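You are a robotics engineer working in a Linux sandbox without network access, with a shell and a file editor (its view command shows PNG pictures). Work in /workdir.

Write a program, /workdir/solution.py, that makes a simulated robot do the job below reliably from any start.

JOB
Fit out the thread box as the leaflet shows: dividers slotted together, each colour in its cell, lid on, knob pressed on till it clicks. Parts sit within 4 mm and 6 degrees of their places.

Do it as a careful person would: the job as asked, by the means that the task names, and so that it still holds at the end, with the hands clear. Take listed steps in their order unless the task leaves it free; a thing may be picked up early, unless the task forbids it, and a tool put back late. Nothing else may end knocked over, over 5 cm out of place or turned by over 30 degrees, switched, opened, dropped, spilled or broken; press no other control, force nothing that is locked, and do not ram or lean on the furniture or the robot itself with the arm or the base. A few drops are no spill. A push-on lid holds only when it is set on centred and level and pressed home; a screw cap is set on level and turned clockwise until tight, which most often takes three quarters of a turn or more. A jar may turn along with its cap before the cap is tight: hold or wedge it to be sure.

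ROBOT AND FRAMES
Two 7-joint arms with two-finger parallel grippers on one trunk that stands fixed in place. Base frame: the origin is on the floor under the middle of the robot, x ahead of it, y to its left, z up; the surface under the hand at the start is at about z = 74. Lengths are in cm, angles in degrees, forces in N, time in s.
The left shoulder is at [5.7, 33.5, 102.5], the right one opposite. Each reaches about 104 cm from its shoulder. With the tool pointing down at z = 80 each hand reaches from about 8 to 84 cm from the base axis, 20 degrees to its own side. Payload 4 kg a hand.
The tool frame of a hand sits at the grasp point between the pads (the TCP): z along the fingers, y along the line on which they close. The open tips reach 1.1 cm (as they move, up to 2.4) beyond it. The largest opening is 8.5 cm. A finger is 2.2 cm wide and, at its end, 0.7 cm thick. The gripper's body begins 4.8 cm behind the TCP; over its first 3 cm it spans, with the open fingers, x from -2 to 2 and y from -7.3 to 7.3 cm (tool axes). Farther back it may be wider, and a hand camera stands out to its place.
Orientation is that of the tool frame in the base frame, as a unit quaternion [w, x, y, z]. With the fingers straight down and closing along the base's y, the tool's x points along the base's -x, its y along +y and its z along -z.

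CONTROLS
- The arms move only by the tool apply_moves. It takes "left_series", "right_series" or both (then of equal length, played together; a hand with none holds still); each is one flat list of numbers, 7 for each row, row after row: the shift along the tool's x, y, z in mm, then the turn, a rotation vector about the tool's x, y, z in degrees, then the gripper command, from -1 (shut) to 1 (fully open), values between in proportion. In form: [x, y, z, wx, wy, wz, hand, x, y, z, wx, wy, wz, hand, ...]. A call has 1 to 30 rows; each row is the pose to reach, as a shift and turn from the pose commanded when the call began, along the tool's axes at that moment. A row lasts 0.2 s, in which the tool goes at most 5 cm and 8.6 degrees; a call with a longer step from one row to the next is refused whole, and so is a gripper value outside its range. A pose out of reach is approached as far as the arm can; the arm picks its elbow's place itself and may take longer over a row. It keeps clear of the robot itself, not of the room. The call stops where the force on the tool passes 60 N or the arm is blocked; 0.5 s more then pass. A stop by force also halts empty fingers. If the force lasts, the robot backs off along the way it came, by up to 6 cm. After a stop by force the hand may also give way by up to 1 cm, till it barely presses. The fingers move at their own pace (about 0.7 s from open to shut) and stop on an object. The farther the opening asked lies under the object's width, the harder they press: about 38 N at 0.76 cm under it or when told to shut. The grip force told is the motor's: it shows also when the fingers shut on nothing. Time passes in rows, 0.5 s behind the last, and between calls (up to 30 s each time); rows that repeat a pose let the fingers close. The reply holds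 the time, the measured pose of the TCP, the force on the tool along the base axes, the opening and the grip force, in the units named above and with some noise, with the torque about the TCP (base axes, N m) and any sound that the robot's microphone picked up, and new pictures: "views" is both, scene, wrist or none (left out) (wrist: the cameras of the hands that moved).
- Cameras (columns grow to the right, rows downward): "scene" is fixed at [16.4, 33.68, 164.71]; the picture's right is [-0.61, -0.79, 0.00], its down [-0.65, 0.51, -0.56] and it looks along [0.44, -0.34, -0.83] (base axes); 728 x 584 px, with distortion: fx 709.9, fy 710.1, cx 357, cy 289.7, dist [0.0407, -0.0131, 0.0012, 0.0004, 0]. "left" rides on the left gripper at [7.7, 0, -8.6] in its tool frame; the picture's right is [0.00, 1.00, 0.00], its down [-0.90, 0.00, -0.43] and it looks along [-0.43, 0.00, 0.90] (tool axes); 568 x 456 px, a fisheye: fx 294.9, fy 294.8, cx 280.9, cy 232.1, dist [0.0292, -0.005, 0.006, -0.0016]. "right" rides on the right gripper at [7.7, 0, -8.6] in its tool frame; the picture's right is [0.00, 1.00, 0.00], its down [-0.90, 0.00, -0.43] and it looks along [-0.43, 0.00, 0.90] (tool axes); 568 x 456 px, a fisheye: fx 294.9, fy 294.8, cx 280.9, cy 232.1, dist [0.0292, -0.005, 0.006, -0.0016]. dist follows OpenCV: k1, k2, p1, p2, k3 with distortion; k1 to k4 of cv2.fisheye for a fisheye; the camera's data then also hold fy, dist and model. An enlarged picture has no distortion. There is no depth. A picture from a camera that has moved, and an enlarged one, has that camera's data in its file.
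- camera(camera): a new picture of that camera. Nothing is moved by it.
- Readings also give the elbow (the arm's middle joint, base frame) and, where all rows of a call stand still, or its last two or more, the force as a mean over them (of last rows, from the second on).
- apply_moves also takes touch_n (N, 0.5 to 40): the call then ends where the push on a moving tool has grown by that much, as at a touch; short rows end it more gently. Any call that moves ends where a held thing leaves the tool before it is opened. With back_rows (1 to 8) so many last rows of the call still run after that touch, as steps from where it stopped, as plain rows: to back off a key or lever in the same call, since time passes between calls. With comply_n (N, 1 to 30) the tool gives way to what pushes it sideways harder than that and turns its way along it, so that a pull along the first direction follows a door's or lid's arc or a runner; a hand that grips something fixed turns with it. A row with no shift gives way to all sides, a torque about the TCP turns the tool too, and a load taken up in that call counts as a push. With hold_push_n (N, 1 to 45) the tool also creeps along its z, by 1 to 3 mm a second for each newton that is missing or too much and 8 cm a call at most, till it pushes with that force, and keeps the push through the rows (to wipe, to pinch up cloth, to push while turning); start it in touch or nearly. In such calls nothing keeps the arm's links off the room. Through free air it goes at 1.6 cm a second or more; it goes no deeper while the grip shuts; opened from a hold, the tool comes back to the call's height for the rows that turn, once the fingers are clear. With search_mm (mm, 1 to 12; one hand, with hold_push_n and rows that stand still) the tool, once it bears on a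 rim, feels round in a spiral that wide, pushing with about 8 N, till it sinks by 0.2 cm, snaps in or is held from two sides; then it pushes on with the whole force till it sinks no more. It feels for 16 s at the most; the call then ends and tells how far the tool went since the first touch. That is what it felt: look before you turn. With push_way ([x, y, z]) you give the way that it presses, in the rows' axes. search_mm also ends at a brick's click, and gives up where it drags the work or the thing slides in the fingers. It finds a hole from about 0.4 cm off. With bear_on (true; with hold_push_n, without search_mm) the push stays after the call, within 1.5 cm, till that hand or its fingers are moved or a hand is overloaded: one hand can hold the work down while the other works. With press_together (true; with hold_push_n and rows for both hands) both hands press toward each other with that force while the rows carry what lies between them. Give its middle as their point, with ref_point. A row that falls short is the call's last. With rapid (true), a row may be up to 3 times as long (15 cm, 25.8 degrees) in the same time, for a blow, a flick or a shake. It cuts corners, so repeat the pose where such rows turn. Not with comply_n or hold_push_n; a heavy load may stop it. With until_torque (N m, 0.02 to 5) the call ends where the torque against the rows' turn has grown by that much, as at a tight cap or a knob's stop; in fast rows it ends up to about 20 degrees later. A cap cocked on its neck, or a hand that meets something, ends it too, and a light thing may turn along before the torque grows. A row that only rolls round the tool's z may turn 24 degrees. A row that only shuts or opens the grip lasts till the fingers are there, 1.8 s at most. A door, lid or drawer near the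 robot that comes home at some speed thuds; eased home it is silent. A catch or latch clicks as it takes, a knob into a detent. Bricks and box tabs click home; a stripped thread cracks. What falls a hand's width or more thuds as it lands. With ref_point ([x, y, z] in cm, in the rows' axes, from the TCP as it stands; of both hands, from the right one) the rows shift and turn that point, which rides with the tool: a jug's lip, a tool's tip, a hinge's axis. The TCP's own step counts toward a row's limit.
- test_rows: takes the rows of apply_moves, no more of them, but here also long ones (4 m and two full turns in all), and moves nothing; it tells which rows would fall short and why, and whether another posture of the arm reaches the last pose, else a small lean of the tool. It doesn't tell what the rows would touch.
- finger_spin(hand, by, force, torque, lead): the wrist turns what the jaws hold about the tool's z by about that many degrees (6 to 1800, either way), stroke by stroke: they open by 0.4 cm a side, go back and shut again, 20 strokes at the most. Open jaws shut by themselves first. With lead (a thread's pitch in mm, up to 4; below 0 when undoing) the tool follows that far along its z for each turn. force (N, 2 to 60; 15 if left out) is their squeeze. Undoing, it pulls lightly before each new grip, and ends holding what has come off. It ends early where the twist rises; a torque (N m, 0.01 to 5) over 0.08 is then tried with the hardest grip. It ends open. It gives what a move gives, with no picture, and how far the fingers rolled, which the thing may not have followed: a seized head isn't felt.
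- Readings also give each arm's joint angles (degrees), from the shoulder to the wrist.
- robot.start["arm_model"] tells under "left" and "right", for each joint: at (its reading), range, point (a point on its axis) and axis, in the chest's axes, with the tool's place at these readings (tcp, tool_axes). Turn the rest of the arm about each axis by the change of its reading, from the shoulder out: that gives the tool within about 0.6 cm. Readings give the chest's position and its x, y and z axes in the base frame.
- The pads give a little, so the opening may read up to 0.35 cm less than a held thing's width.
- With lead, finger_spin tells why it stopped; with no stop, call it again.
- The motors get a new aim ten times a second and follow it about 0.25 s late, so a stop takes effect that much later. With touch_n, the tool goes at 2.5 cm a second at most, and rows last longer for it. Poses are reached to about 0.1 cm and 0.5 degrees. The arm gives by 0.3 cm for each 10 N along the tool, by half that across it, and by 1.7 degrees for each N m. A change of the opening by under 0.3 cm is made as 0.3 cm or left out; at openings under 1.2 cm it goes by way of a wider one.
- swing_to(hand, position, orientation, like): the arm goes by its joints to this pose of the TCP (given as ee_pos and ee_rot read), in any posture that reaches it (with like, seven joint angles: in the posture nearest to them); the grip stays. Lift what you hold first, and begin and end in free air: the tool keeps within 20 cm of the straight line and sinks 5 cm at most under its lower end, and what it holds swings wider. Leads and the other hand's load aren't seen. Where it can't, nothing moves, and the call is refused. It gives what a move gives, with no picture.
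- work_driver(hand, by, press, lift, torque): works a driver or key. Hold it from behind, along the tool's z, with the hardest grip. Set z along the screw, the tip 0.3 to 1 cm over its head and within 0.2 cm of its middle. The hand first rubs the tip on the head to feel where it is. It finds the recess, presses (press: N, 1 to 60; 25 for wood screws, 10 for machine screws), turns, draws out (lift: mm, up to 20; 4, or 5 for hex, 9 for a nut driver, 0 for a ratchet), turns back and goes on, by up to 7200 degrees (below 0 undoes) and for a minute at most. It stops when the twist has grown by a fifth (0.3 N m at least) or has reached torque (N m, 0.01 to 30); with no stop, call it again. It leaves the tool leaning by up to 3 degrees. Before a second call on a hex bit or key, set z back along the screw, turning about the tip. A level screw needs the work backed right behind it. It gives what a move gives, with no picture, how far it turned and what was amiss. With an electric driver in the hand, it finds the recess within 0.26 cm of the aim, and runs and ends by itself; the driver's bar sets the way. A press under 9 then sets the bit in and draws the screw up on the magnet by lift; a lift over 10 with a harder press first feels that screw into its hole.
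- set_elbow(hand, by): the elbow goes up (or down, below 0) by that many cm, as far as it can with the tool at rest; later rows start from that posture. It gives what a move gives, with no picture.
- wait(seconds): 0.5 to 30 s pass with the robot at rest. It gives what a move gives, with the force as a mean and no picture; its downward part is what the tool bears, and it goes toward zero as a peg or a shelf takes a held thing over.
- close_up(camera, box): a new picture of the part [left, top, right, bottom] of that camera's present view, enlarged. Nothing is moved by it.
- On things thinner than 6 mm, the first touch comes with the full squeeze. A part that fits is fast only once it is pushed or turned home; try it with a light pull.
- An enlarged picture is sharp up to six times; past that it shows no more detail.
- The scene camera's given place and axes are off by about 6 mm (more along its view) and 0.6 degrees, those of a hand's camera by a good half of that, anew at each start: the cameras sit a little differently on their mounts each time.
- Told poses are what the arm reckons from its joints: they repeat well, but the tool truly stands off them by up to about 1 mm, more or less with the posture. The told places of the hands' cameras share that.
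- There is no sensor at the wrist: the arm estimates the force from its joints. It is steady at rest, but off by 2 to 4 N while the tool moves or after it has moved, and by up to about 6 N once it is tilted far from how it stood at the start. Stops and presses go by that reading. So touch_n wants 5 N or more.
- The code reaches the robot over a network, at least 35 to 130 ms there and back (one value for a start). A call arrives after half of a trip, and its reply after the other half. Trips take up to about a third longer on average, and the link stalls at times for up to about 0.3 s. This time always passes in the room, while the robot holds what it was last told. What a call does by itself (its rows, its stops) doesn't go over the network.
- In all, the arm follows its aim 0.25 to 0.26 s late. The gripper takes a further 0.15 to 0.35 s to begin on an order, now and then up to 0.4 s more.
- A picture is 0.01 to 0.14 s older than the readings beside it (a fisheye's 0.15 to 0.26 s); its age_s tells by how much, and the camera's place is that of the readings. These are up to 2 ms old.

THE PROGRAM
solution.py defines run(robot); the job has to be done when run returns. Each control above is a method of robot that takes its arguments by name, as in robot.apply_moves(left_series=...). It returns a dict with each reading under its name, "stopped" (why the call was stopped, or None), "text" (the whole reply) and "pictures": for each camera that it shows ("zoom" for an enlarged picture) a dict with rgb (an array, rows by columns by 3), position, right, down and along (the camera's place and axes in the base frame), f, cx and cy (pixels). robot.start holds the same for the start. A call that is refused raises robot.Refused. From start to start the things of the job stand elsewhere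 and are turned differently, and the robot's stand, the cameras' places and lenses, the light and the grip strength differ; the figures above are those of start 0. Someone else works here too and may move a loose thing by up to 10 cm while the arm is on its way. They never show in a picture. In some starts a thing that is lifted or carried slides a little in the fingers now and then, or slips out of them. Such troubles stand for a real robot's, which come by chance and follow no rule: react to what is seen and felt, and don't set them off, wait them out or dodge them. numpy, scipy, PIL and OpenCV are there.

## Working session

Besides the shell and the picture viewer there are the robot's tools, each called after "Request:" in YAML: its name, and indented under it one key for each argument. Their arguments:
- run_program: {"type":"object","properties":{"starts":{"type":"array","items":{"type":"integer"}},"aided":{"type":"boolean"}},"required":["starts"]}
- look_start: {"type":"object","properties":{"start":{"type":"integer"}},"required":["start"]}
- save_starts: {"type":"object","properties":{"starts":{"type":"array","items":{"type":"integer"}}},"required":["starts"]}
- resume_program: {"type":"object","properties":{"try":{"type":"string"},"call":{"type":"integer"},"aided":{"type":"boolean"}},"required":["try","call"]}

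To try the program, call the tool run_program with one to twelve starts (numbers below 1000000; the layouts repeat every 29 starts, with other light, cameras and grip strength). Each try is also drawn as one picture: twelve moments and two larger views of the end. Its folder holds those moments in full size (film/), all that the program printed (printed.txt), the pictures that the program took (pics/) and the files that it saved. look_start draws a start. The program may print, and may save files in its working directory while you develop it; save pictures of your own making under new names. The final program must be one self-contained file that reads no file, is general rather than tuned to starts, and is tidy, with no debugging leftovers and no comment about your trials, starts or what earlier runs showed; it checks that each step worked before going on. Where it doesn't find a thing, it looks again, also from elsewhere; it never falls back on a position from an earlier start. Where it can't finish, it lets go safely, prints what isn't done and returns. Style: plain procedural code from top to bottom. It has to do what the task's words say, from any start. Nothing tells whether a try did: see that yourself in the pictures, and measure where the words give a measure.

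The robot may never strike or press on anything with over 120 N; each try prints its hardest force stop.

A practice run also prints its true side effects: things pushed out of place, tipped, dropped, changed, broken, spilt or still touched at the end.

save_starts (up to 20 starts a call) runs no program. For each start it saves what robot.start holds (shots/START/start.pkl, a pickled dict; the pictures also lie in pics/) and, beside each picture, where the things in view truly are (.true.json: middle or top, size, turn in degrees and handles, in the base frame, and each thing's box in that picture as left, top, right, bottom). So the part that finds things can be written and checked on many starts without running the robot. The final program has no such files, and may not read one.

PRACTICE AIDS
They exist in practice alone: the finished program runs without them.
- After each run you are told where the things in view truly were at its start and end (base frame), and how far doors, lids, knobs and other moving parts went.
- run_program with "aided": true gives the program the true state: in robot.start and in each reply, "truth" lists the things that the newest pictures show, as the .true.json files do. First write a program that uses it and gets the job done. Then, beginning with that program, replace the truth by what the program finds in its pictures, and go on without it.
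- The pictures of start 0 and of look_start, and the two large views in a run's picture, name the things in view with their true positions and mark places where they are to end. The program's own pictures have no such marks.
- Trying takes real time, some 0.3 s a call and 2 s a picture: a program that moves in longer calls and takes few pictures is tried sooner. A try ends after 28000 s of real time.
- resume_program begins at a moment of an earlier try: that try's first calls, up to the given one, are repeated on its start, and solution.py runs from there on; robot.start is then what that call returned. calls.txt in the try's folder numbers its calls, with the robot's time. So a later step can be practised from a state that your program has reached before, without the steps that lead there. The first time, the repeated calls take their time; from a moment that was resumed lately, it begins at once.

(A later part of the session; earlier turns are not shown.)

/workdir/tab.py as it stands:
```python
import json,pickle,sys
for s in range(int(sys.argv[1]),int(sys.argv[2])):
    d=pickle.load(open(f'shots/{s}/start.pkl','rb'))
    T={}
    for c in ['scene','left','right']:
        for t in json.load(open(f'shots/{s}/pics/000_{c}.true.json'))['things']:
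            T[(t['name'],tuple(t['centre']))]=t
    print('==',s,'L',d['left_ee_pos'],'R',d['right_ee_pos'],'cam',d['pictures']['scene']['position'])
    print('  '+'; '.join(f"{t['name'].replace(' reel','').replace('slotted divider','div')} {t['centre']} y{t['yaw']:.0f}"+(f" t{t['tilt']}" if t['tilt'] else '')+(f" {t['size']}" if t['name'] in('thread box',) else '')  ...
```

```bash
cd /workdir; python3 tab.py 15 32
```

```text
== 15 L [46.85, 27.52, 101.81] R [44.06, -13.1, 107.95] cam [  2.48 122.26 202.22]
  thread box [64.7, -0.2, 76.8] y-8 [19.0, 19.0, 5.6]; div [64.9, 28.2, 76.4] y-90; div [68.7, 28.2, 76.4] y-90; div [72.5, 28.2, 76.4] y-90 t180; div [76.3, 28.2, 76.4] y-90 t180; red [47.9, 30.9, 77.5] y72; orange [59.5, 17.4, 77.5] y4; yellow [59.6, 39.6, 77.5] y-34; green [50.3, -28.4, 77.5] y132; blue [53.2, 15.0, 77.5] y58; purple [53.2, -19.8, 77.5] y38; pink [58.3, 24.9, 77.5] y-90; white [50.8, 24.9, 77.5] y-90; black [58.3, 31.6, 77.5] y-90; window lid [73.7, -33.5, 78.2] y-76; lid knob [49.8, -37.1, 75.7] y96
== 16 L [44.39, 31.39, 104.14] R [53.5, -9.58, 99.26] cam [ 34.88  59.7  165.46]
  thread box [62.7, 5.1, 76.8] y-91 [19.0, 19.0, 5.6]; div [64.9, 33.2, 76.4] y-90; div [68.7, 33.2, 76.4] y-90; div [72.5, 33.2, 76.4] y-90 t180; div [76.3, 33.2, 76.4] y-90 t180; red [51.0, 34.8, 77.5] y9; orange [59.2, 42.8, 77.5] y59; yellow [50.8, 43.2, 77.5] y-90; green [51.3, -19.8, 77.5] y-90; blue [58.9, 16.7, 77.2] y19 t42; purple [49.9, -31.2, 77.5] y-169; pink [58.3, 29.9, 77.5] y-90; white [50.5, 22.8, 77.5] y-79; black [58.3, 36.6, 77.5] y-90; window lid [65.2, -30.0, 78.2] y7; lid knob [35.3, -34.8, 75.1] y-50
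== 17 L [54.3, 40.87, 99.39] R [37.47, -3.12, 106.14] cam [ 44.11   7.72 188.11]
  thread box [68.2, 8.0, 76.8] y-176 [19.0, 19.0, 5.6]; div [73.9, 35.8, 76.4] y-92; div [77.7, 35.7, 76.4] y-92; div [81.5, 35.5, 76.4] y-92 t180; div [85.3, 35.4, 76.4] y-92 t180; red [57.0, 39.3, 77.5] y-57; orange [67.6, 46.0, 77.5] y-92; yellow [61.1, 48.1, 77.5] y93; green [61.4, -25.0, 77.5] y173; blue [64.2, 32.3, 77.5] y-109; purple [65.6, -17.9, 77.5] y-76; pink [60.7, 25.5, 77.5] y-74; white [58.0, 33.1, 77.5] y-122; black [67.4, 39.4, 77.5] y-92; window lid [80.9, -23.1, 78.2] y-15; lid knob [55.9, -31.6, 75.1] y-33
== 18 L [50.02, 45.46, 101.31] R [45.69, -5.65, 99.35] cam [  1.67  65.45 139.37]
  thread box [68.3, 3.2, 76.8] y-88 [19.0, 19.0, 5.6]; div [69.9, 33.2, 76.4] y-90; div [73.7, 33.2, 76.4] y-90; div [77.5, 33.2, 76.4] y-90 t180; div [81.3, 33.2, 76.4] y-90 t180; red [54.2, 40.4, 77.5] y161; orange [65.0, 45.0, 77.5] y-68; yellow [52.9, 16.8, 76.9] y-88; green [55.8, -31.5, 77.5] y-143; blue [62.2, 19.9, 77.5] y-131; purple [54.5, -19.6, 77.5] y-45; pink [65.3, 28.3, 77.5] y34; white [52.8, 28.1, 77.5] y151; black [64.6, 37.6, 77.5] y-91; window lid [69.8, -26.3, 78.2] y86; lid knob [60.8, -12.0, 75.7] y68
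== 19 L [50.96, 18.8, 104.61] R [43.92, -13.74, 106.72] cam [ 38.97  45.6  167.04]
  thread box [72.0, -6.3, 76.8] y-87 [19.0, 19.0, 5.6]; div [74.9, 23.2, 76.4] y-90; div [78.7, 23.2, 76.4] y-90; div [82.5, 23.2, 76.4] y-90 t180; div [86.3, 23.2, 76.4] y-90 t180; red [58.6, 26.3, 77.5] y-44; orange [67.9, 28.6, 77.5] y-127; yellow [69.7, 18.9, 77.5] y59; green [60.3, -37.3, 77.5] y-109; blue [61.7, 11.7, 77.5] y156; purple [62.4, -22.9, 77.5] y160; pink [62.3, 18.4, 77.5] y-57; white [52.3, 20.0, 75.7] y-90 t91; black [68.3, 12.7, 77.5] y-107; window lid [77.6, -40.6, 78.2] y178; lid knob [61.9, -46.4, 75.7] y177
== 20 L [43.78, 32.21, 106.94] R [44.55, -11.36, 107.78] cam [ 23.94  75.72 190.45]
  thread box [68.8, 5.2, 76.8] y-90 [19.0, 19.0, 5.6]; div [69.9, 33.2, 76.4] y-90; div [73.7, 33.2, 76.4] y-90; div [77.5, 33.2, 76.4] y-90 t180; div [81.3, 33.2, 76.4] y-90 t180; red [55.8, 36.5, 77.5] y-90; orange [58.5, 43.5, 77.5] y-54; yellow [62.5, 26.4, 77.5] y116; green [55.2, -33.2, 77.5] y-84; blue [61.0, 16.7, 77.2] y-76 t41; purple [54.4, -16.5, 77.5] y119; pink [52.7, 16.2, 76.9] y43; white [55.8, 26.3, 77.5] y-2; black [65.2, 39.0, 77.5] y99; window lid [69.9, -21.1, 78.2] y-87; lid knob [55.1, -24.6, 75.7] y-57
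== 21 L [50.64, 19.58, 99.4] R [51.16, -18.35, 103.53] cam [ 29.6   90.83 172.85]
  thread box [66.0, -8.1, 76.8] y96 [19.0, 19.0, 5.6]; div [74.9, 23.2, 76.4] y-90; div [78.7, 23.2, 76.4] y-90; div [82.5, 23.2, 76.4] y-90 t180; div [86.3, 23.2, 76.4] y-90 t180; red [60.8, 26.5, 77.5] y-90; orange [52.4, 17.5, 75.7] y90 t90; yellow [60.8, 33.2, 77.5] y-90; green [59.1, -47.8, 77.5] y163; blue [67.9, 6.2, 75.7] y175 t90; purple [61.6, -27.0, 77.5] y93; pink [69.3, 19.2, 77.5] y-75; white [62.3, 9.9, 77.5] y-156; black [68.3, 26.5, 77.5] y-90; window lid [78.2, -43.8, 78.2] y-43; lid knob [60.6, -37.1, 75.7] y46
== 22 L [42.02, 18.71, 107.58] R [51.19, -18.25, 99.43] cam [ 41.59  66.15 147.  ]
  thread box [69.9, -5.9, 76.8] y-5 [19.0, 19.0, 5.6]; div [69.9, 23.2, 76.4] y-90; div [73.7, 23.2, 76.4] y-90; div [77.5, 23.2, 76.4] y-90 t180; div [81.3, 23.2, 76.4] y-90 t180; red [47.4, 23.9, 75.7] y-86 t91; orange [63.3, 33.2, 77.5] y-90; yellow [57.0, 17.0, 77.5] y98; green [55.1, -33.7, 77.5] y-143; blue [53.3, 9.5, 77.5] y-135; purple [56.3, -22.8, 77.5] y-90; pink [63.3, 19.9, 77.5] y-90; white [63.0, 10.7, 77.5] y142; black [63.3, 26.5, 77.5] y-90; window lid [72.2, -27.7, 78.2] y0; lid knob [59.6, -39.0, 75.7] y-155
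== 23 L [53.03, 30.11, 101.72] R [50.42, -20.23, 101.16] cam [ 21.47  -5.56 179.82]
  thread box [67.1, -7.8, 76.8] y-90 [19.0, 19.0, 5.6]; div [64.9, 23.2, 76.4] y-90; div [68.7, 23.2, 76.4] y-90; div [72.5, 23.2, 76.4] y-90 t180; div [76.3, 23.2, 76.4] y-90 t180; red [49.8, 27.0, 77.5] y135; orange [52.5, 34.8, 77.5] y33; yellow [50.7, 6.5, 76.9] y9; green [51.4, -20.8, 77.5] y-70; blue [54.2, 5.3, 75.7] y-15 t91; purple [45.9, -45.9, 77.5] y67; pink [58.3, 19.9, 77.5] y-90; white [48.2, 20.6, 77.5] y178; black [58.3, 26.6, 77.5] y-90; window lid [66.2, -34.8, 78.2] y-94; lid knob [52.2, -36.0, 75.7] y14
== 24 L [49.01, 23.48, 104.89] R [53.48, -9.59, 100.96] cam [ 25.42  68.76 150.96]
  thread box [63.9, -1.4, 76.8] y-85 [19.0, 19.0, 5.6]; div [64.9, 28.2, 76.4] y-90; div [68.7, 28.2, 76.4] y-90; div [72.5, 28.2, 76.4] y-90 t180; div [76.3, 28.2, 76.4] y-90 t180; red [50.8, 31.5, 77.5] y-90; orange [52.2, 38.3, 77.5] y177; yellow [42.5, 38.0, 75.7] y-93 t90; green [49.5, -31.9, 77.5] y-48; blue [47.9, 22.5, 77.5] y-165; purple [50.9, -17.7, 77.5] y61; pink [54.3, 23.0, 77.5] y-139; white [48.2, 12.5, 76.9] y-118; black [58.3, 31.5, 77.5] y-90; window lid [66.4, -35.7, 78.2] y89; lid knob [47.6, -42.1, 75.7] y-25
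== 25 L [52.18, 44.39, 99.02] R [44.5, -11.67, 105.68] cam [ 11.9   71.47 148.33]
  thread box [58.7, 1.4, 76.8] y173 [19.0, 19.0, 5.6]; div [64.9, 28.2, 76.4] y-90; div [68.7, 28.2, 76.4] y-90; div [72.5, 28.2, 76.4] y-90 t180; div [76.3, 28.2, 76.4] y-90 t180; red [50.8, 31.5, 77.5] y-90; orange [54.8, 38.1, 77.5] y147; yellow [57.7, 16.1, 77.5] y-149; green [52.3, -18.8, 77.5] y-98; blue [48.4, 18.1, 77.5] y33; purple [48.8, -40.2, 77.5] y24; pink [59.9, 22.1, 77.5] y-66; white [50.8, 24.9, 77.5] y-90; black [42.9, 37.2, 75.7] y92 t90; window lid [72.5, -34.8, 78.2] y-112; lid knob [51.9, -29.2, 75.7] y-80
== 26 L [45.22, 30.17, 109.12] R [44.62, -10.98, 109.45] cam [  7.65  74.65 140.64]
  thread box [63.7, 4.9, 76.8] y-1 [19.0, 19.0, 5.6]; div [64.9, 33.2, 76.4] y-90; div [68.7, 33.2, 76.4] y-90; div [72.5, 33.2, 76.4] y-90 t180; div [76.3, 33.2, 76.4] y-90 t180; red [43.3, 32.7, 75.7] y89 t90; orange [58.3, 43.2, 77.5] y-90; yellow [49.6, 38.7, 77.5] y-6; green [49.8, -15.3, 77.5] y165; blue [58.3, 23.2, 77.5] y-90; purple [50.8, -35.0, 77.5] y16; pink [56.4, 30.3, 77.5] y-23; white [48.0, 25.8, 77.5] y89; black [58.3, 36.5, 77.5] y-90; window lid [71.6, -30.5, 78.2] y102 t3; lid knob [55.4, -26.0, 75.7] y-133
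== 27 L [45.26, 30.03, 103.24] R [45.19, -8.96, 103.84] cam [ 24.34  79.34 186.09]
  thread box [61.2, 0.9, 76.8] y-179 [19.0, 19.0, 5.6]; div [64.9, 28.2, 76.4] y-90; div [68.7, 28.2, 76.4] y-90; div [72.5, 28.2, 76.4] y-90 t180; div [76.3, 28.2, 76.4] y-90 t180; red [42.3, 31.2, 75.7] y-93 t90; orange [58.3, 38.2, 77.5] y-90; yellow [48.8, 38.3, 77.5] y-17; green [42.4, -40.1, 75.7] y-90 t90; blue [58.2, 14.9, 77.5] y-164; purple [49.5, -17.1, 77.5] y-179; pink [57.0, 23.2, 77.5] y-91; white [49.7, 19.1, 77.5] y-7; black [58.2, 29.7, 77.5] y111; window lid [68.1, -28.1, 78.2] y-90; lid knob [54.7, -47.0, 75.1] y-151 t180
== 28 L [35.76, 69.91, 100.64] R [52.74, -13.03, 99.73] cam [ 31.96  86.77 167.51]
  thread box [70.0, -5.7, 76.8] y-89 [19.0, 19.0, 5.6]; div [69.9, 28.2, 76.4] y-90; div [73.7, 28.2, 76.4] y-90; div [77.5, 28.2, 76.4] y-90 t180; div [81.3, 28.2, 76.4] y-90 t180; red [56.5, 17.7, 77.5] y162; orange [63.3, 38.2, 77.5] y-90; yellow [55.8, 38.2, 77.5] y-90; green [55.6, -28.3, 77.5] y-91; blue [62.5, 19.3, 77.5] y-132; purple [60.2, -20.2, 77.5] y-136; pink [58.1, 8.5, 76.9] y-26; white [64.9, 27.3, 77.5] y144; black [58.7, 32.6, 77.5] y50; window lid [74.2, -40.9, 78.2] y-146; lid knob [58.7, -39.5, 75.7] y124
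== 29 L [47.34, 26.74, 104.96] R [44.03, -13.24, 106.47] cam [ 25.1   92.32 165.67]
  thread box [63.0, -8.0, 76.8] y-74 [19.0, 19.0, 5.6]; div [69.9, 23.2, 76.4] y-90; div [73.7, 23.2, 76.4] y-90; div [77.5, 23.2, 76.4] y-90 t180; div [81.3, 23.2, 76.4] y-90 t180; red [53.2, 9.4, 77.5] y-90; orange [59.6, 25.8, 77.5] y0; yellow [55.0, 34.3, 77.5] y-169; green [55.6, -38.0, 77.5] y-174; blue [65.3, 34.0, 77.5] y-30; purple [54.6, -28.1, 77.5] y-119; pink [63.3, 19.9, 77.5] y-90; white [54.5, 18.1, 77.5] y87; black [52.5, 27.4, 77.5] y43; window lid [69.7, -36.3, 78.2] y-86; lid knob [51.7, -47.2, 75.7] y43
== 30 L [51.28, 18.01, 102.66] R [50.51, -20.06, 105.53] cam [  2.8   97.46 215.36]
  thread box [67.2, -9.9, 76.8] y-8 [19.0, 19.0, 5.6]; div [69.9, 18.2, 76.4] y-90; div [73.7, 18.2, 76.4] y-90; div [77.5, 18.2, 76.4] y-90 t180; div [81.3, 18.2, 76.4] y-90 t180; red [59.7, 7.2, 77.5] y-77; orange [63.3, 28.2, 77.5] y-90; yellow [55.5, 22.3, 77.5] y-31; green [62.3, -38.2, 77.5] y-123; blue [53.1, 7.5, 77.5] y88; purple [60.9, -46.8, 77.5] y-34; pink [47.6, 15.3, 75.7] y90 t90; white [55.3, 28.4, 77.5] y39; black [63.3, 21.5, 77.5] y-90; window lid [78.4, -44.6, 78.2] y114; lid knob [48.5, -49.0, 75.1] y-6
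== 31 L [47.33, 38.09, 104.3] R [44.85, -10.03, 107.23] cam [ 41.41  81.66 138.  ]
  thread box [72.1, 5.7, 76.8] y-94 [19.0, 19.0, 5.6]; div [74.9, 33.2, 76.4] y-90; div [78.7, 33.2, 76.4] y-90; div [82.5, 33.2, 76.4] y-90 t180; div [86.3, 33.2, 76.4] y-90 t180; red [60.7, 34.4, 77.5] y-134; orange [68.3, 43.2, 77.5] y-90; yellow [58.8, 41.9, 77.5] y-155; green [64.5, -14.3, 77.5] y-114; blue [63.5, 22.9, 77.5] y135; purple [58.9, -42.2, 75.7] y175 t90; pink [68.3, 29.9, 77.5] y-90; white [52.3, 26.6, 75.7] y96 t90; black [68.3, 36.5, 77.5] y-90; window lid [75.0, -32.5, 78.2] y81; lid knob [59.3, -13.7, 75.7] y-27
```

```bash
cd /workdir; mkdir -p view; cat > mont.py <<'E'
import sys,pickle,cv2,numpy as np
def mont(ims,cols,scale=1.0):
    h=max(i.shape[0] for i in ims); w=max(i.shape[1] for i in ims)
    rows=(len(ims)+cols-1)//cols
    M=np.zeros((rows*h,cols*w,3),np.uint8)
    for k,i in enumerate(ims):
        M[k//cols*h:k//cols*h+i.shape[0],k%cols*w:k%cols*w+i.shape[1]]=i
    if scale!=1: M=cv2.resize(M,None,fx=scale,fy=scale,interpolation=cv2.INTER_AREA if scale<1 else cv2.INTER_CUBIC)
    return M
if __name__=='__main__':
    cam=sys.argv[1]; ims=[]
    for s in range(int(sys.argv[2]),int(sys.argv[3])):
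        im=pickle.load(open(f'shots/{s}/start.pkl','rb'))['pictures'][cam]['rgb'][:,:,::-1].copy()
        cv2.putText(im,str(s),(5,30),0,1,(0,255,255),2); ims.append(im)
    cv2.imwrite('view/m.png',mont(ims,4,float(sys.argv[4])))
E
python3 mont.py scene 2 14 0.66
```

```text
(no output)
```

View /workdir/view/m.png

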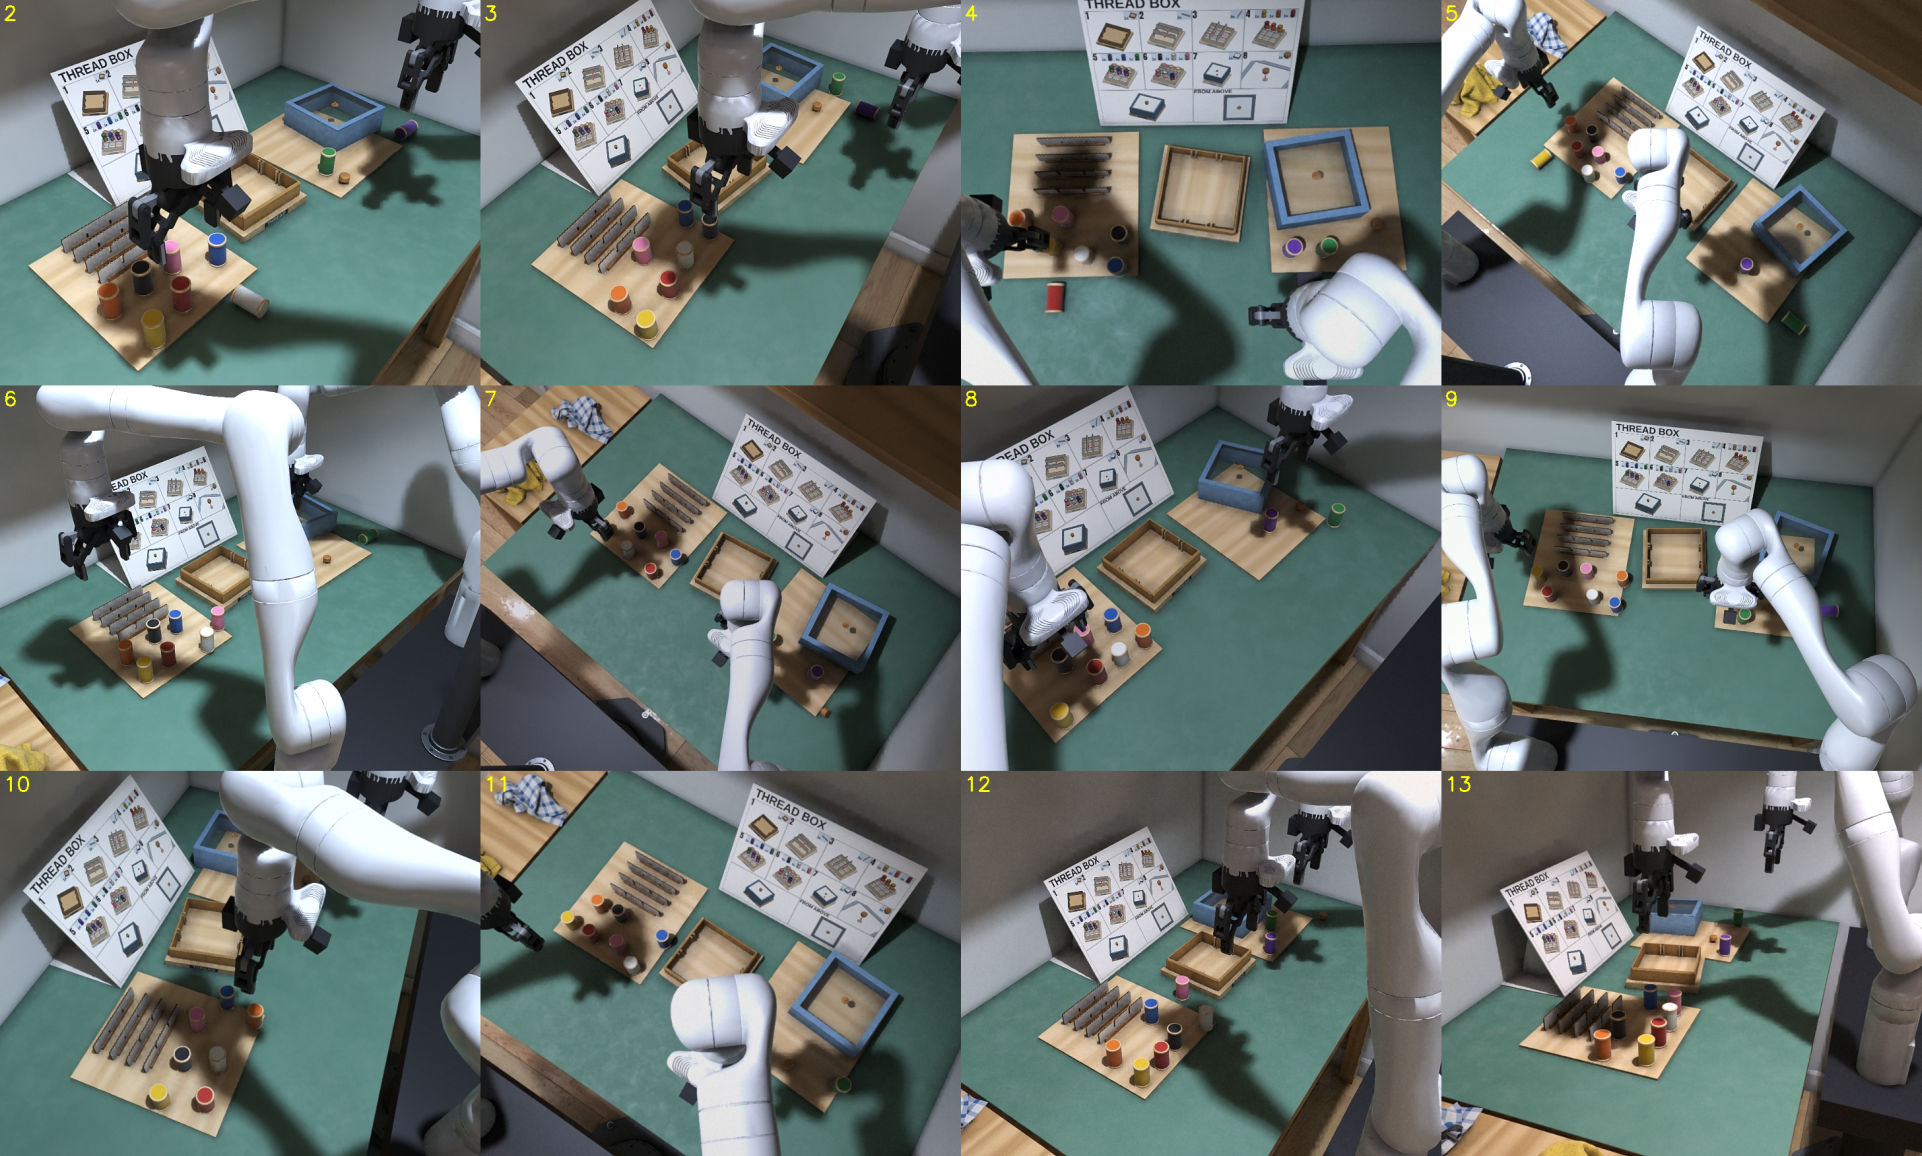

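```bash
cd /workdir; cat > lib0.py <<'E'
import numpy as np, cv2, pickle
from scipy.spatial.transform import Rotation as Rot
def quat2R(q): return Rot.from_quat([q[1],q[2],q[3],q[0]]).as_matrix()
DOWN=np.diag([-1.,1,-1])
def Rz(a): return Rot.from_euler('z',a,degrees=True).as_matrix()
def Ry(a): return Rot.from_euler('y',a,degrees=True).as_matrix()
def Rx(a): return Rot.from_euler('x',a,degrees=True).as_matrix()
class S: last=None; grip={'left':1,'right':1}
def pose(h): return np.array(S.last[h+'_ee_pos'],float),quat2R(S.last[h+'_ee_rot'])
def move(robot,h,p,R=None,g=None,step=4.0,astep=8.0,hold=0,**kw):
    p0,R0=pose(h)
    if R is None: R=R0
    if g is not None: S.grip[h]=g
    d=R0.T@(np.array(p,float)-p0); w=Rot.from_matrix(R0.T@R).as_rotvec(degrees=True)
    n=int(max(1,np.ceil(np.linalg.norm(d)/step),np.ceil(np.linalg.norm(w)/astep)))
    rows=[]
    for i in list(range(1,n+1))+[n]*hold: rows+=list(d*10*i/n)+list(w*i/n)+[S.grip[h]]
    r=robot.apply_moves(**{h+'_series':[float(x) for x in rows]},**kw)
    S.last=r
    if r['stopped']: print('STOP',r['stopped'])
    return r
E
cat lib0.py > solution.py; cat >> solution.py <<'E'
def run(robot):
    S.last=robot.start
    T={t['name']:t for t in robot.start['truth']} if isinstance(robot.start['truth'],list) else None
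    print(type(robot.start['truth']), str(robot.start['truth'])[:600])
    r=robot.close_up(camera='scene',box=[190,0,530,200]); print(r['text']); print({k:(v if k!='rgb' else v.shape) for k,v in r['pictures']['zoom'].items()})
    move(robot,'right',[40,-30,108],DOWN)
    r=move(robot,'left',[72,12,102],Ry(-25)@DOWN,views='wrist'); print(r['text'])
    r=robot.close_up(camera='left',box=[140,60,430,290]); print(r['text']); print({k:(v if k!='rgb' else v.shape) for k,v in r['pictures']['zoom'].items()})
    r=move(robot,'left',[64,10.6,95],DOWN,views='wrist'); print(r['text'])
    r=robot.close_up(camera='left',box=[140,80,430,310])
    r=move(robot,'left',[70,38,92],DOWN,views='wrist'); print(r['text'])
    r=robot.close_up(camera='left',box=[140,80,430,310])
    move(robot,'left',[50,38,102],DOWN)
    r=move(robot,'right',[65,-14,97],DOWN,views='wrist'); print(r['text'])
    r=robot.close_up(camera='right',box=[140,80,430,310])
    r=move(robot,'right',[54,-26,87],DOWN,views='wrist'); print(r['text'])
    r=robot.close_up(camera='right',box=[220,170,340,270])
E
```

```text
(no output)
```

Request:
run_program:
  starts: [4]
  aided: true

```text
start 4: the program ran to its end; ended at 16 s after 13 calls; force stops 0; side effects: none; picture: runs/004_start4/film.png
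truly, at the start (base frame, cm): thread box middle [64.1, 10.6, 76.8], turned -10.0 degrees; slotted divider middle [64.9, 38.2, 76.4], turned -90.0 degrees; slotted divider middle [68.7, 38.2, 76.4], turned -90.0 degrees; slotted divider middle [72.5, 38.2, 76.4], turned -90.0 degrees; slotted divider middle [76.3, 38.2, 76.4], turned -90.0 degrees; red reel middle [42.5, 40.9, 75.7], turned -91.0 degrees; orange reel middle [58.3, 48.2, 77.5], turned -90.0 degrees; yellow reel middle [52.8, 41.8, 77.5], turned 179.0 degrees; green reel middle [51.3, -14.8, 77.5], turned -90.0 degrees; blue reel middle [48.3, 28.0, 77.5], turned 83.0 degrees; purple reel middle [51.3, -7.8, 77.5], turned -90.0 degrees; pink reel middle [59.0, 39.4, 77.5], turned 77.0 degrees; white reel middle [50.8, 34.9, 77.5], turned -90.0 degrees; black reel middle [54.8, 27.5, 77.5], turned -40.0 degrees; window lid middle [65.8, -13.2, 78.2], turned 8.0 degrees; lid knob middle [56.5, -26.2, 75.7], turned 19.0 degrees
truly, at the end (base frame, cm): thread box middle [64.1, 10.6, 76.8], turned -10.0 degrees; slotted divider middle [64.9, 38.2, 76.4], turned -90.0 degrees; slotted divider middle [68.7, 38.2, 76.4], turned -90.0 degrees; slotted divider middle [72.5, 38.2, 76.4], turned -90.0 degrees; slotted divider middle [76.3, 38.2, 76.4], turned -90.0 degrees; red reel middle [42.5, 40.9, 75.7], turned -91.0 degrees; orange reel middle [58.3, 48.2, 77.5], turned -90.0 degrees; yellow reel middle [52.8, 41.8, 77.5], turned 179.0 degrees; green reel middle [51.3, -14.8, 77.5], turned -90.0 degrees; blue reel middle [48.3, 28.0, 77.5], turned 83.0 degrees; purple reel middle [51.3, -7.8, 77.5], turned -90.0 degrees; pink reel middle [59.0, 39.4, 77.5], turned 77.0 degrees; white reel middle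 [50.8, 34.9, 77.5], turned -90.0 degrees; black reel middle [54.8, 27.5, 77.5], turned -40.0 degrees; window lid middle [65.8, -13.2, 78.2], turned 8.0 degrees; lid knob middle [56.5, -26.2, 75.7], turned 19.0 degrees
s: [10.2, 4.1, 5.9, 96.0, -0.5, 79.9, 175.7]
right_elbow: [9.1, -32.98, 144.4]
left joints allow a turn about the tool's z of: [360.0, 0.0]
chest position: [0.02, 0.01, 102.47]
chest axes: [[1.0, 0.0, 0.0], [0.0, 1.0, 0.0], [0.0, 0.0, 1.0]]
time_s: 8.6
left_ee_pos: [70.04, 37.98, 91.91]
left_ee_rot: [-0.001, 0.002, 1.0, -0.004]
left_ft_force: [-0.1, -1.6, 0.7]
left_ft_torque: [0.14, 0.06, -0.13]
left_finger_gap: 8.52
left_grasp_force: 0.0
left_joint angles: [15.7, 61.7, 66.2, 48.9, -54.1, 92.9, -151.9]
left_elbow: [42.18, 23.81, 121.9]
right_ee_pos: [39.95, -29.98, 107.99]
right_ee_rot: [0.001, 0.0, 1.0, 0.0]
right_ft_force: [1.5, -0.1, 0.4]
right_ft_torque: [-0.06, 0.05, -0.09]
right_finger_gap: 8.52
right_grasp_force: 0.0
right_joint angles: [10.2, 4.1, 5.9, 96.0, -0.5, 79.9, 175.7]
right_elbow: [9.1, -32.98, 144.4]
left joints allow a turn about the tool's z of: [350.0, -20.0]
chest position: [0.02, 0.0, 102.47]
chest axes: [[1.0, 0.0, 0.0], [0.0, 1.0, 0.0001], [0.0, -0.0001, 1.0]]
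time_s: 13.3
left_ee_pos: [49.93, 37.84, 101.98]
left_ee_rot: [0.0, -0.003, 1.0, 0.004]
left_ft_force: [0.7, 0.8, 1.6]
left_ft_torque: [-0.28, 0.06, 0.01]
left_finger_gap: 8.52
left_grasp_force: 0.1
left_joint angles: [40.7, 37.3, 81.9, 89.1, -36.6, 85.5, -138.1]
left_elbow: [26.42, 16.9, 135.58]
right_ee_pos: [65.04, -14.12, 97.02]
right_ee_rot: [0.0, 0.0, 1.0, 0.0]
right_ft_force: [0.1, 0.3, -0.6]
right_ft_torque: [-0.14, -0.21, 0.0]
right_finger_gap: 8.52
right_grasp_force: 0.1
right_joint angles: [17.6, 46.9, 0.0, 49.0, 0.0, 84.1, 162.4]
right_elbow: [35.52, -24.2, 131.21]
right joints allow a turn about the tool's z of: [360.0, -20.0]
chest position: [0.02, 0.01, 102.47]
chest axes: [[1.0, 0.0, 0.0], [0.0, 1.0, 0.0], [0.0, 0.0, 1.0]]
time_s: 15.7
left_ee_pos: [49.93, 37.84, 101.98]
left_ee_rot: [0.0, -0.003, 1.0, 0.004]
left_ft_force: [0.0, -1.3, 0.2]
left_ft_torque: [0.0, -0.06, -0.01]
left_finger_gap: 8.52
left_grasp_force: 0.1
left_joint angles: [40.7, 37.3, 81.9, 89.1, -36.6, 85.5, -138.1]
left_elbow: [26.42, 16.9, 135.58]
right_ee_pos: [54.04, -25.92, 86.97]
right_ee_rot: [0.0, 0.0, 1.0, 0.0]
right_ft_force: [1.4, -0.8, -0.8]
right_ft_torque: [0.0, -0.03, 0.05]
right_finger_gap: 8.52
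right_grasp_force: 0.1
right_joint angles: [0.5, 35.2, -12.1, 93.2, 8.7, 52.6, 164.3]
right_elbow: [30.11, -33.39, 137.0]
right joints allow a turn about the tool's z of: [360.0, -50.0]
chest position: [0.02, 0.01, 102.47]
chest axes: [[1.0, 0.0, 0.0], [0.0, 1.0, 0.0], [0.0, 0.0, 1.0]]
```

```bash
cd /workdir; ls runs/004_start4 runs/004_start4/*/; head -c 2500 runs/004_start4/printed.txt; cat runs/004_start4/calls.txt | cut -c1-200; grep -n "'f'" runs/004_start4/printed.txt
```

```text
runs/004_start4:
calls.txt
film
film.png
pics
printed.txt
solution.py

runs/004_start4/film/:
00_0s.png
01_0s.png
02_6s.png
03_6s.png
04_6s.png
05_6s.png
06_13s.png
07_13s.png
08_13s.png
09_13s.png
10_16s.png
11_16s.png

runs/004_start4/pics/:
000_left.json
000_left.png
000_right.json
000_right.png
000_scene.json
000_scene.png
001_zoom.json
001_zoom.png
003_left.json
003_left.png
004_zoom.json
004_zoom.png
005_left.json
005_left.png
007_zoom.json
007_zoom.png
008_left.json
008_left.png
009_zoom.json
009_zoom.png
011_right.json
011_right.png
013_zoom.json
013_zoom.png
014_right.json
014_right.png
015_zoom.json
015_zoom.png
<class 'list'> [{'name': 'thread box', 'centre': [64.1, 10.6, 76.8], 'size': [19.0, 19.0, 5.6], 'yaw': -10.0, 'tilt': 0, 'foot_top_z': [74.0, 79.6]}, {'name': 'slotted divider', 'centre': [64.9, 38.2, 76.4], 'size': [15.6, 0.4, 3.6], 'yaw': -90.0, 'tilt': 0, 'foot_top_z': [74.6, 78.2]}, {'name': 'slotted divider', 'centre': [68.7, 38.2, 76.4], 'size': [15.6, 0.4, 3.6], 'yaw': -90.0, 'tilt': 0, 'foot_top_z': [74.6, 78.2]}, {'name': 'slotted divider', 'centre': [72.5, 38.2, 76.4], 'size': [15.6, 0.4, 3.6], 'yaw': -90.0, 'tilt': 180, 'foot_top_z': [74.6, 78.2]}, {'name': 'slotted divider', 'centre': [76.3, 38.2
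2.15 times; it has an f, cx and cy of its own
{'position': array([ 36.68,  11.51, 181.55]), 'right': array([-0.0171, -0.9999,  0.    ]), 'down': array([-0.9702,  0.0166, -0.2417]), 'along': array([ 0.2417, -0.0041, -0.9703]), 'f': 1666.4, 'cx': 357.6, 'cy': 630.7, 'age_s': 0.048, 'rgb': (581, 728, 3)}
time_s: 4.8
left_ee_pos: [71.99, 11.94, 101.95]
left_ee_rot: [0.216, 0.001, 0.976, 0.002]
left_ft_force: [-1.3, -1.3, -0.1]
left_ft_torque: [0.14, -0.02, -0.02]
left_finger_gap: 8.52
left_grasp_force: 0.1
left_joint angles: [48.2, 47.5, 62.3, 63.1, -42.3, 65.1, -175.6]
left_elbow: [27.6, 10.19, 130.48]
right_ee_pos: [39.94, -29.96, 108.0]
right_ee_rot: [0.001, 0.0, 1.0, 0.0]
right_ft_force: [0.9, 0.4, 0.2]
right_ft_torque: [-0.06, 0.1, 0.11]
right_finger_gap: 8.52
right_grasp_force: 0.0
right_joint angles: [10.3, 4.1, 5.9, 96.0, -0.4, 79.9, 175.7]
right_elbow: [9.1, -32.98, 144.4]
left joints allow a turn about the tool's z of: [360.0, 0.0]
chest position: [0.02, 0.02, 102.47]
chest axes: [[1.0, 0.0, 0.0], [0.0, 1.0, -0.0001], [0.0, 0.0001, 1.0]]
1.60 times; it has an f, cx and cy of its own
{'position': array([ 61.37,  11.97, 106.7 ]), 'right': array([0.0017, 1.    , 0.0041]), 'down': array([ 0.6377, -0.0042,  0.7704]), 'along': array([ 0.7704,  0.0014, -0.6377]), 'f': 471.7, 'cx': 274.2, 'cy': 402.2, 'age_s': 0.235, 'rgb': (568, 568, 3)}
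time_s: 6.4
left_ee_pos: [63.93, 10.59, 95.09]
left_ee_rot: [0.001, 0.001, 1.0, -0.002]
left_ft_force: [-0.9, -2.0, 0.3]
left_ft_torque: [0.21, -0.01, 0.01]
left_finger_gap: 8.52
left_grasp_force: 0.1
left_joint angles: [44.2, 58.3, 69.8, 53.2, -53.5, 94.4, -175.2]
left_elbow: [32.61, 8.49, 124.01]
right_ee_pos: [39.96, -29.98, 107.99]
right_ee_rot: [0.0, 0.0, 1.0, 0.0]
right_ft_force: [1.4, 0.1, 0.4]
right_ft_torque: [-0.04, 0.03, -0.04]
right_finger_gap: 8.52
right_grasp_force: 0.0
right_joint angles: [10.2, 4.1, 5.9,1 0.1 s close_up
2 2.3 s apply_moves
3 4.8 s apply_moves
4 4.9 s close_up
5 6.4 s apply_moves
6 6.4 s close_up
7 8.6 s apply_moves
8 8.6 s close_up
9 10.4 s apply_moves
10 13.3 s apply_moves
11 13.4 s close_up
12 15.7 s apply_moves
13 15.7 s close_up
3:{'position': array([ 36.68,  11.51, 181.55]), 'right': array([-0.0171, -0.9999,  0.    ]), 'down': array([-0.9702,  0.0166, -0.2417]), 'along': array([ 0.2417, -0.0041, -0.9703]), 'f': 1666.4, 'cx': 357.6, 'cy': 630.7, 'age_s': 0.048, 'rgb': (581, 728, 3)}
25:{'position': array([ 61.37,  11.97, 106.7 ]), 'right': array([0.0017, 1.    , 0.0041]), 'down': array([ 0.6377, -0.0042,  0.7704]), 'along': array([ 0.7704,  0.0014, -0.6377]), 'f': 471.7, 'cx': 274.2, 'cy': 402.2, 'age_s': 0.235, 'rgb': (568, 568, 3)}
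```

View /workdir/runs/004_start4/pics/001_zoom.png

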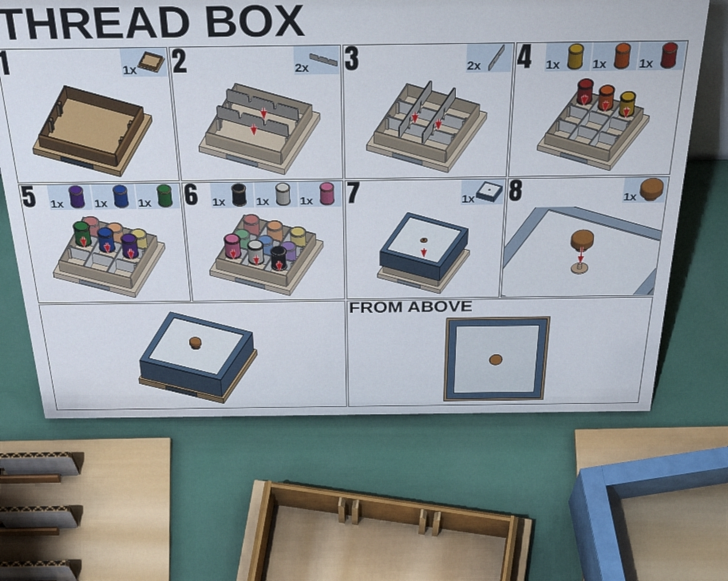

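```bash
cd /workdir; cat > mv.py <<'E'
import sys,cv2
from mont import mont
cols=int(sys.argv[1]); sc=float(sys.argv[2])
cv2.imwrite('view/m.png',mont([cv2.imread(f) for f in sys.argv[3:]],cols,sc))
E
cd runs/004_start4/pics; cd /workdir; P=runs/004_start4/pics; python3 mv.py 3 1 $P/003_left.png $P/005_left.png $P/007_zoom.png $P/009_zoom.png $P/013_zoom.png $P/015_zoom.png
```

```text
(no output)
```

View /workdir/view/m.png

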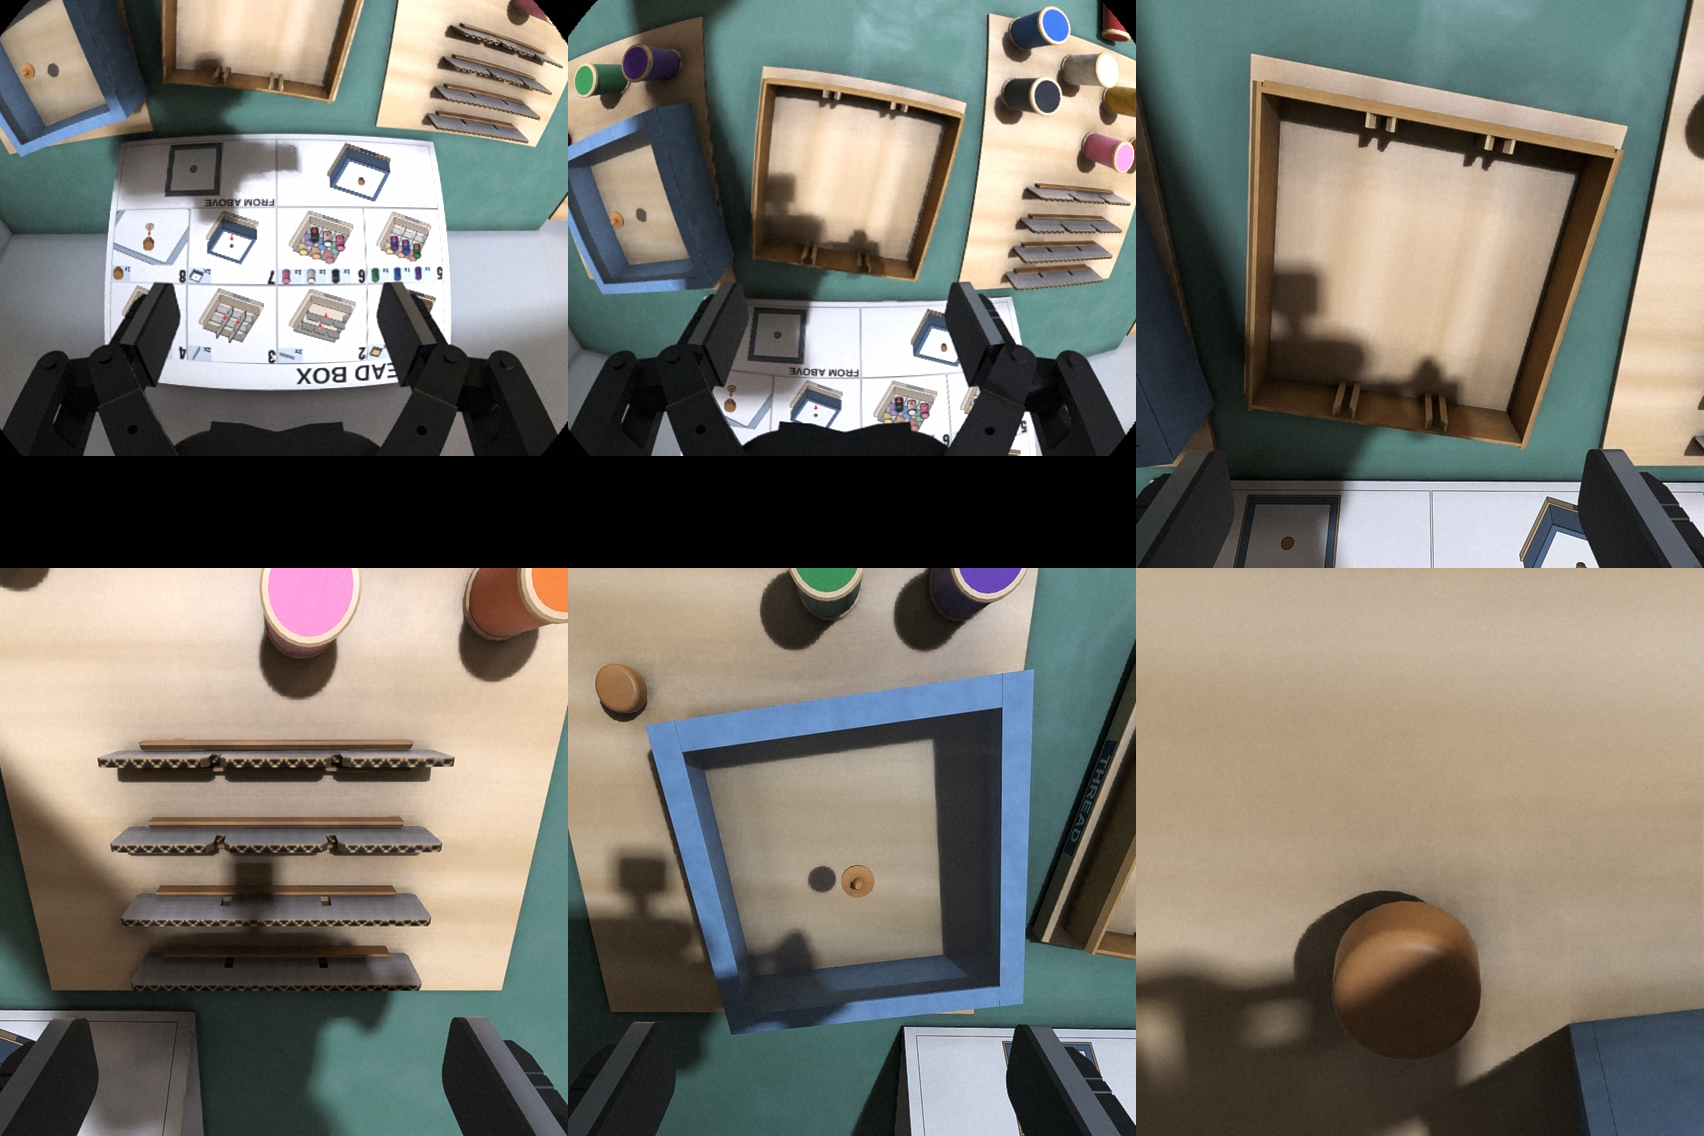

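```bash
cd /workdir; cat >> lib0.py <<'E'
def project(pic,P):
    P=np.asarray(P,float); d=P-pic['position']
    x,y,z=d@pic['right'],d@pic['down'],d@pic['along']
    m=pic.get('model')
    if m=='fisheye':
        r=np.hypot(x,y)+1e-12; t=np.arctan2(r,z); k=pic['dist']
        s=t*(1+k[0]*t**2+k[1]*t**4+k[2]*t**6+k[3]*t**8)/r
        u,v=x*s,y*s
    else:
        u,v=x/z,y/z
        if m=='radial':
            k1,k2,p1,p2,k3=pic['dist']; r2=u*u+v*v; c=1+k1*r2+k2*r2**2+k3*r2**3
            u,v=u*c+2*p1*u*v+p2*(r2+2*u*u),v*c+p1*(r2+2*v*v)+2*p2*u*v
    return np.stack([pic['f']*u+pic['cx'],pic.get('fy',pic['f'])*v+pic['cy']],-1)
def look_R(tilt,az,camyaw):
    # tool z leans by tilt toward azimuth az; camera side toward camyaw
    R=Rz(camyaw+180)@DOWN
    ax=np.array([np.sin(np.radians(az)),-np.cos(np.radians(az)),0])
    return Rot.from_rotvec(ax*tilt,degrees=True).as_matrix()@R
def cam_at(R,target,dist):
    al=R@np.array([-0.431,0,0.902]); c=np.array(target,float)-al*dist
    return c-R@np.array([7.7,0,-8.6])
def zoom(robot,h,pic,P,rad):
    uv=project(pic,P); d=np.linalg.norm(np.array(P)-pic['position']); w=pic['f']*rad/d
    b=[int(max(0,uv[0]-w)),int(max(0,uv[1]-w)),int(min(567,uv[0]+w)),int(min(455,uv[1]+w))]
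    return robot.close_up(camera=h,box=b)['pictures']['zoom']
def R2q(R):
    q=Rot.from_matrix(R).as_quat(); return [float(q[3]),float(q[0]),float(q[1]),float(q[2])]
def swing(robot,h,p,R,**kw):
    S.last=robot.swing_to(hand=h,position=[float(x) for x in p],orientation=R2q(R),**kw); return S.last
E
cat > leaf.py <<'E'
import pickle,json,cv2,numpy as np
from lib0 import *
from mont import mont
ims=[]
for s in range(40):
    d=pickle.load(open(f'shots/{s}/start.pkl','rb')); p=d['pictures']['scene']
    T=json.load(open(f'shots/{s}/pics/000_scene.true.json'))['things']+json.load(open(f'shots/{s}/pics/000_left.true.json'))['things']
    dv=max([t['centre'] for t in T if 'div' in t['name']])
    x0=dv[0]+1.5; y0=dv[1]-28
    v,u=np.mgrid[30:4:-0.11,20:-20:-0.11]
    a=np.radians(35)
    P=np.stack([x0+v*np.sin(a),y0+u,74+v*np.cos(a)],-1)
    uv=project(p,P).astype(np.float32)
    im=cv2.remap(p['rgb'][:,:,::-1].copy(),uv[...,0],uv[...,1],cv2.INTER_CUBIC)
    cv2.putText(im,str(s),(5,20),0,.7,(0,255,255),2); ims.append(im)
cv2.imwrite('view/m.png',mont(ims[:30],5))
E
python3 leaf.py
cat lib0.py > solution.py; cat >> solution.py <<'E'
def shot(robot,h,R,target,dist,rads,sw=True):
    p=cam_at(R,target,dist)
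    try:
        if sw: swing(robot,h,[p[0],p[1],max(p[2],98)],R)
        r=move(robot,h,p,R,views='wrist',hold=2)
    except robot.Refused as e:
        print('refused',e); return
    print(h,np.round(p,1),r[h+'_ee_pos'],r[h+'_joint angles'])
    for P,rad in rads: zoom(robot,h,r['pictures'][h],P,rad)
    move(robot,h,[p[0],p[1],max(p[2],98)],R)
def run(robot):
    S.last=robot.start
    T={t['name']:np.array(t['centre']) for t in robot.start['truth']}
    b=T['thread box']; 
    shot(robot,'left',look_R(25,-20,-20),b,24,[(b,13),(b+[0,7.5,2],4.5),(b+[0,-7.5,2],4.5)])
    shot(robot,'left',look_R(0,0,90),b+[0,-8,1],22,[(b+[0,-7.5,1],5)])
    shot(robot,'left',look_R(30,0,180),[74,28.2,77],26,[([69,28.2,77],9),([76,28.2,77],9)])
    r=T['red reel']
    shot(robot,'left',look_R(25,0,180),r,20,[(r,4)])
    shot(robot,'left',look_R(25,180,0),r,20,[(r,4)])
    swing(robot,'left',[45,38,102],look_R(0,0,0))
    l=T['window lid']
    shot(robot,'right',look_R(40,0,180),l+[0,0,3],24,[(l,14),(l+[0,0,3],2.2)])
    shot(robot,'right',look_R(25,0,0),l+[0,0,3],22,[(l,13),(l+[0,0,3],2.2)])
    k=T['lid knob']
    shot(robot,'right',look_R(25,0,0),k,18,[(k,2)])
    shot(robot,'right',look_R(30,0,180),k,18,[(k,2)])
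    shot(robot,'right',look_R(0,0,90),b+[0,0,-2],28,[(b,13)])
E
```

```text
(no output)
```

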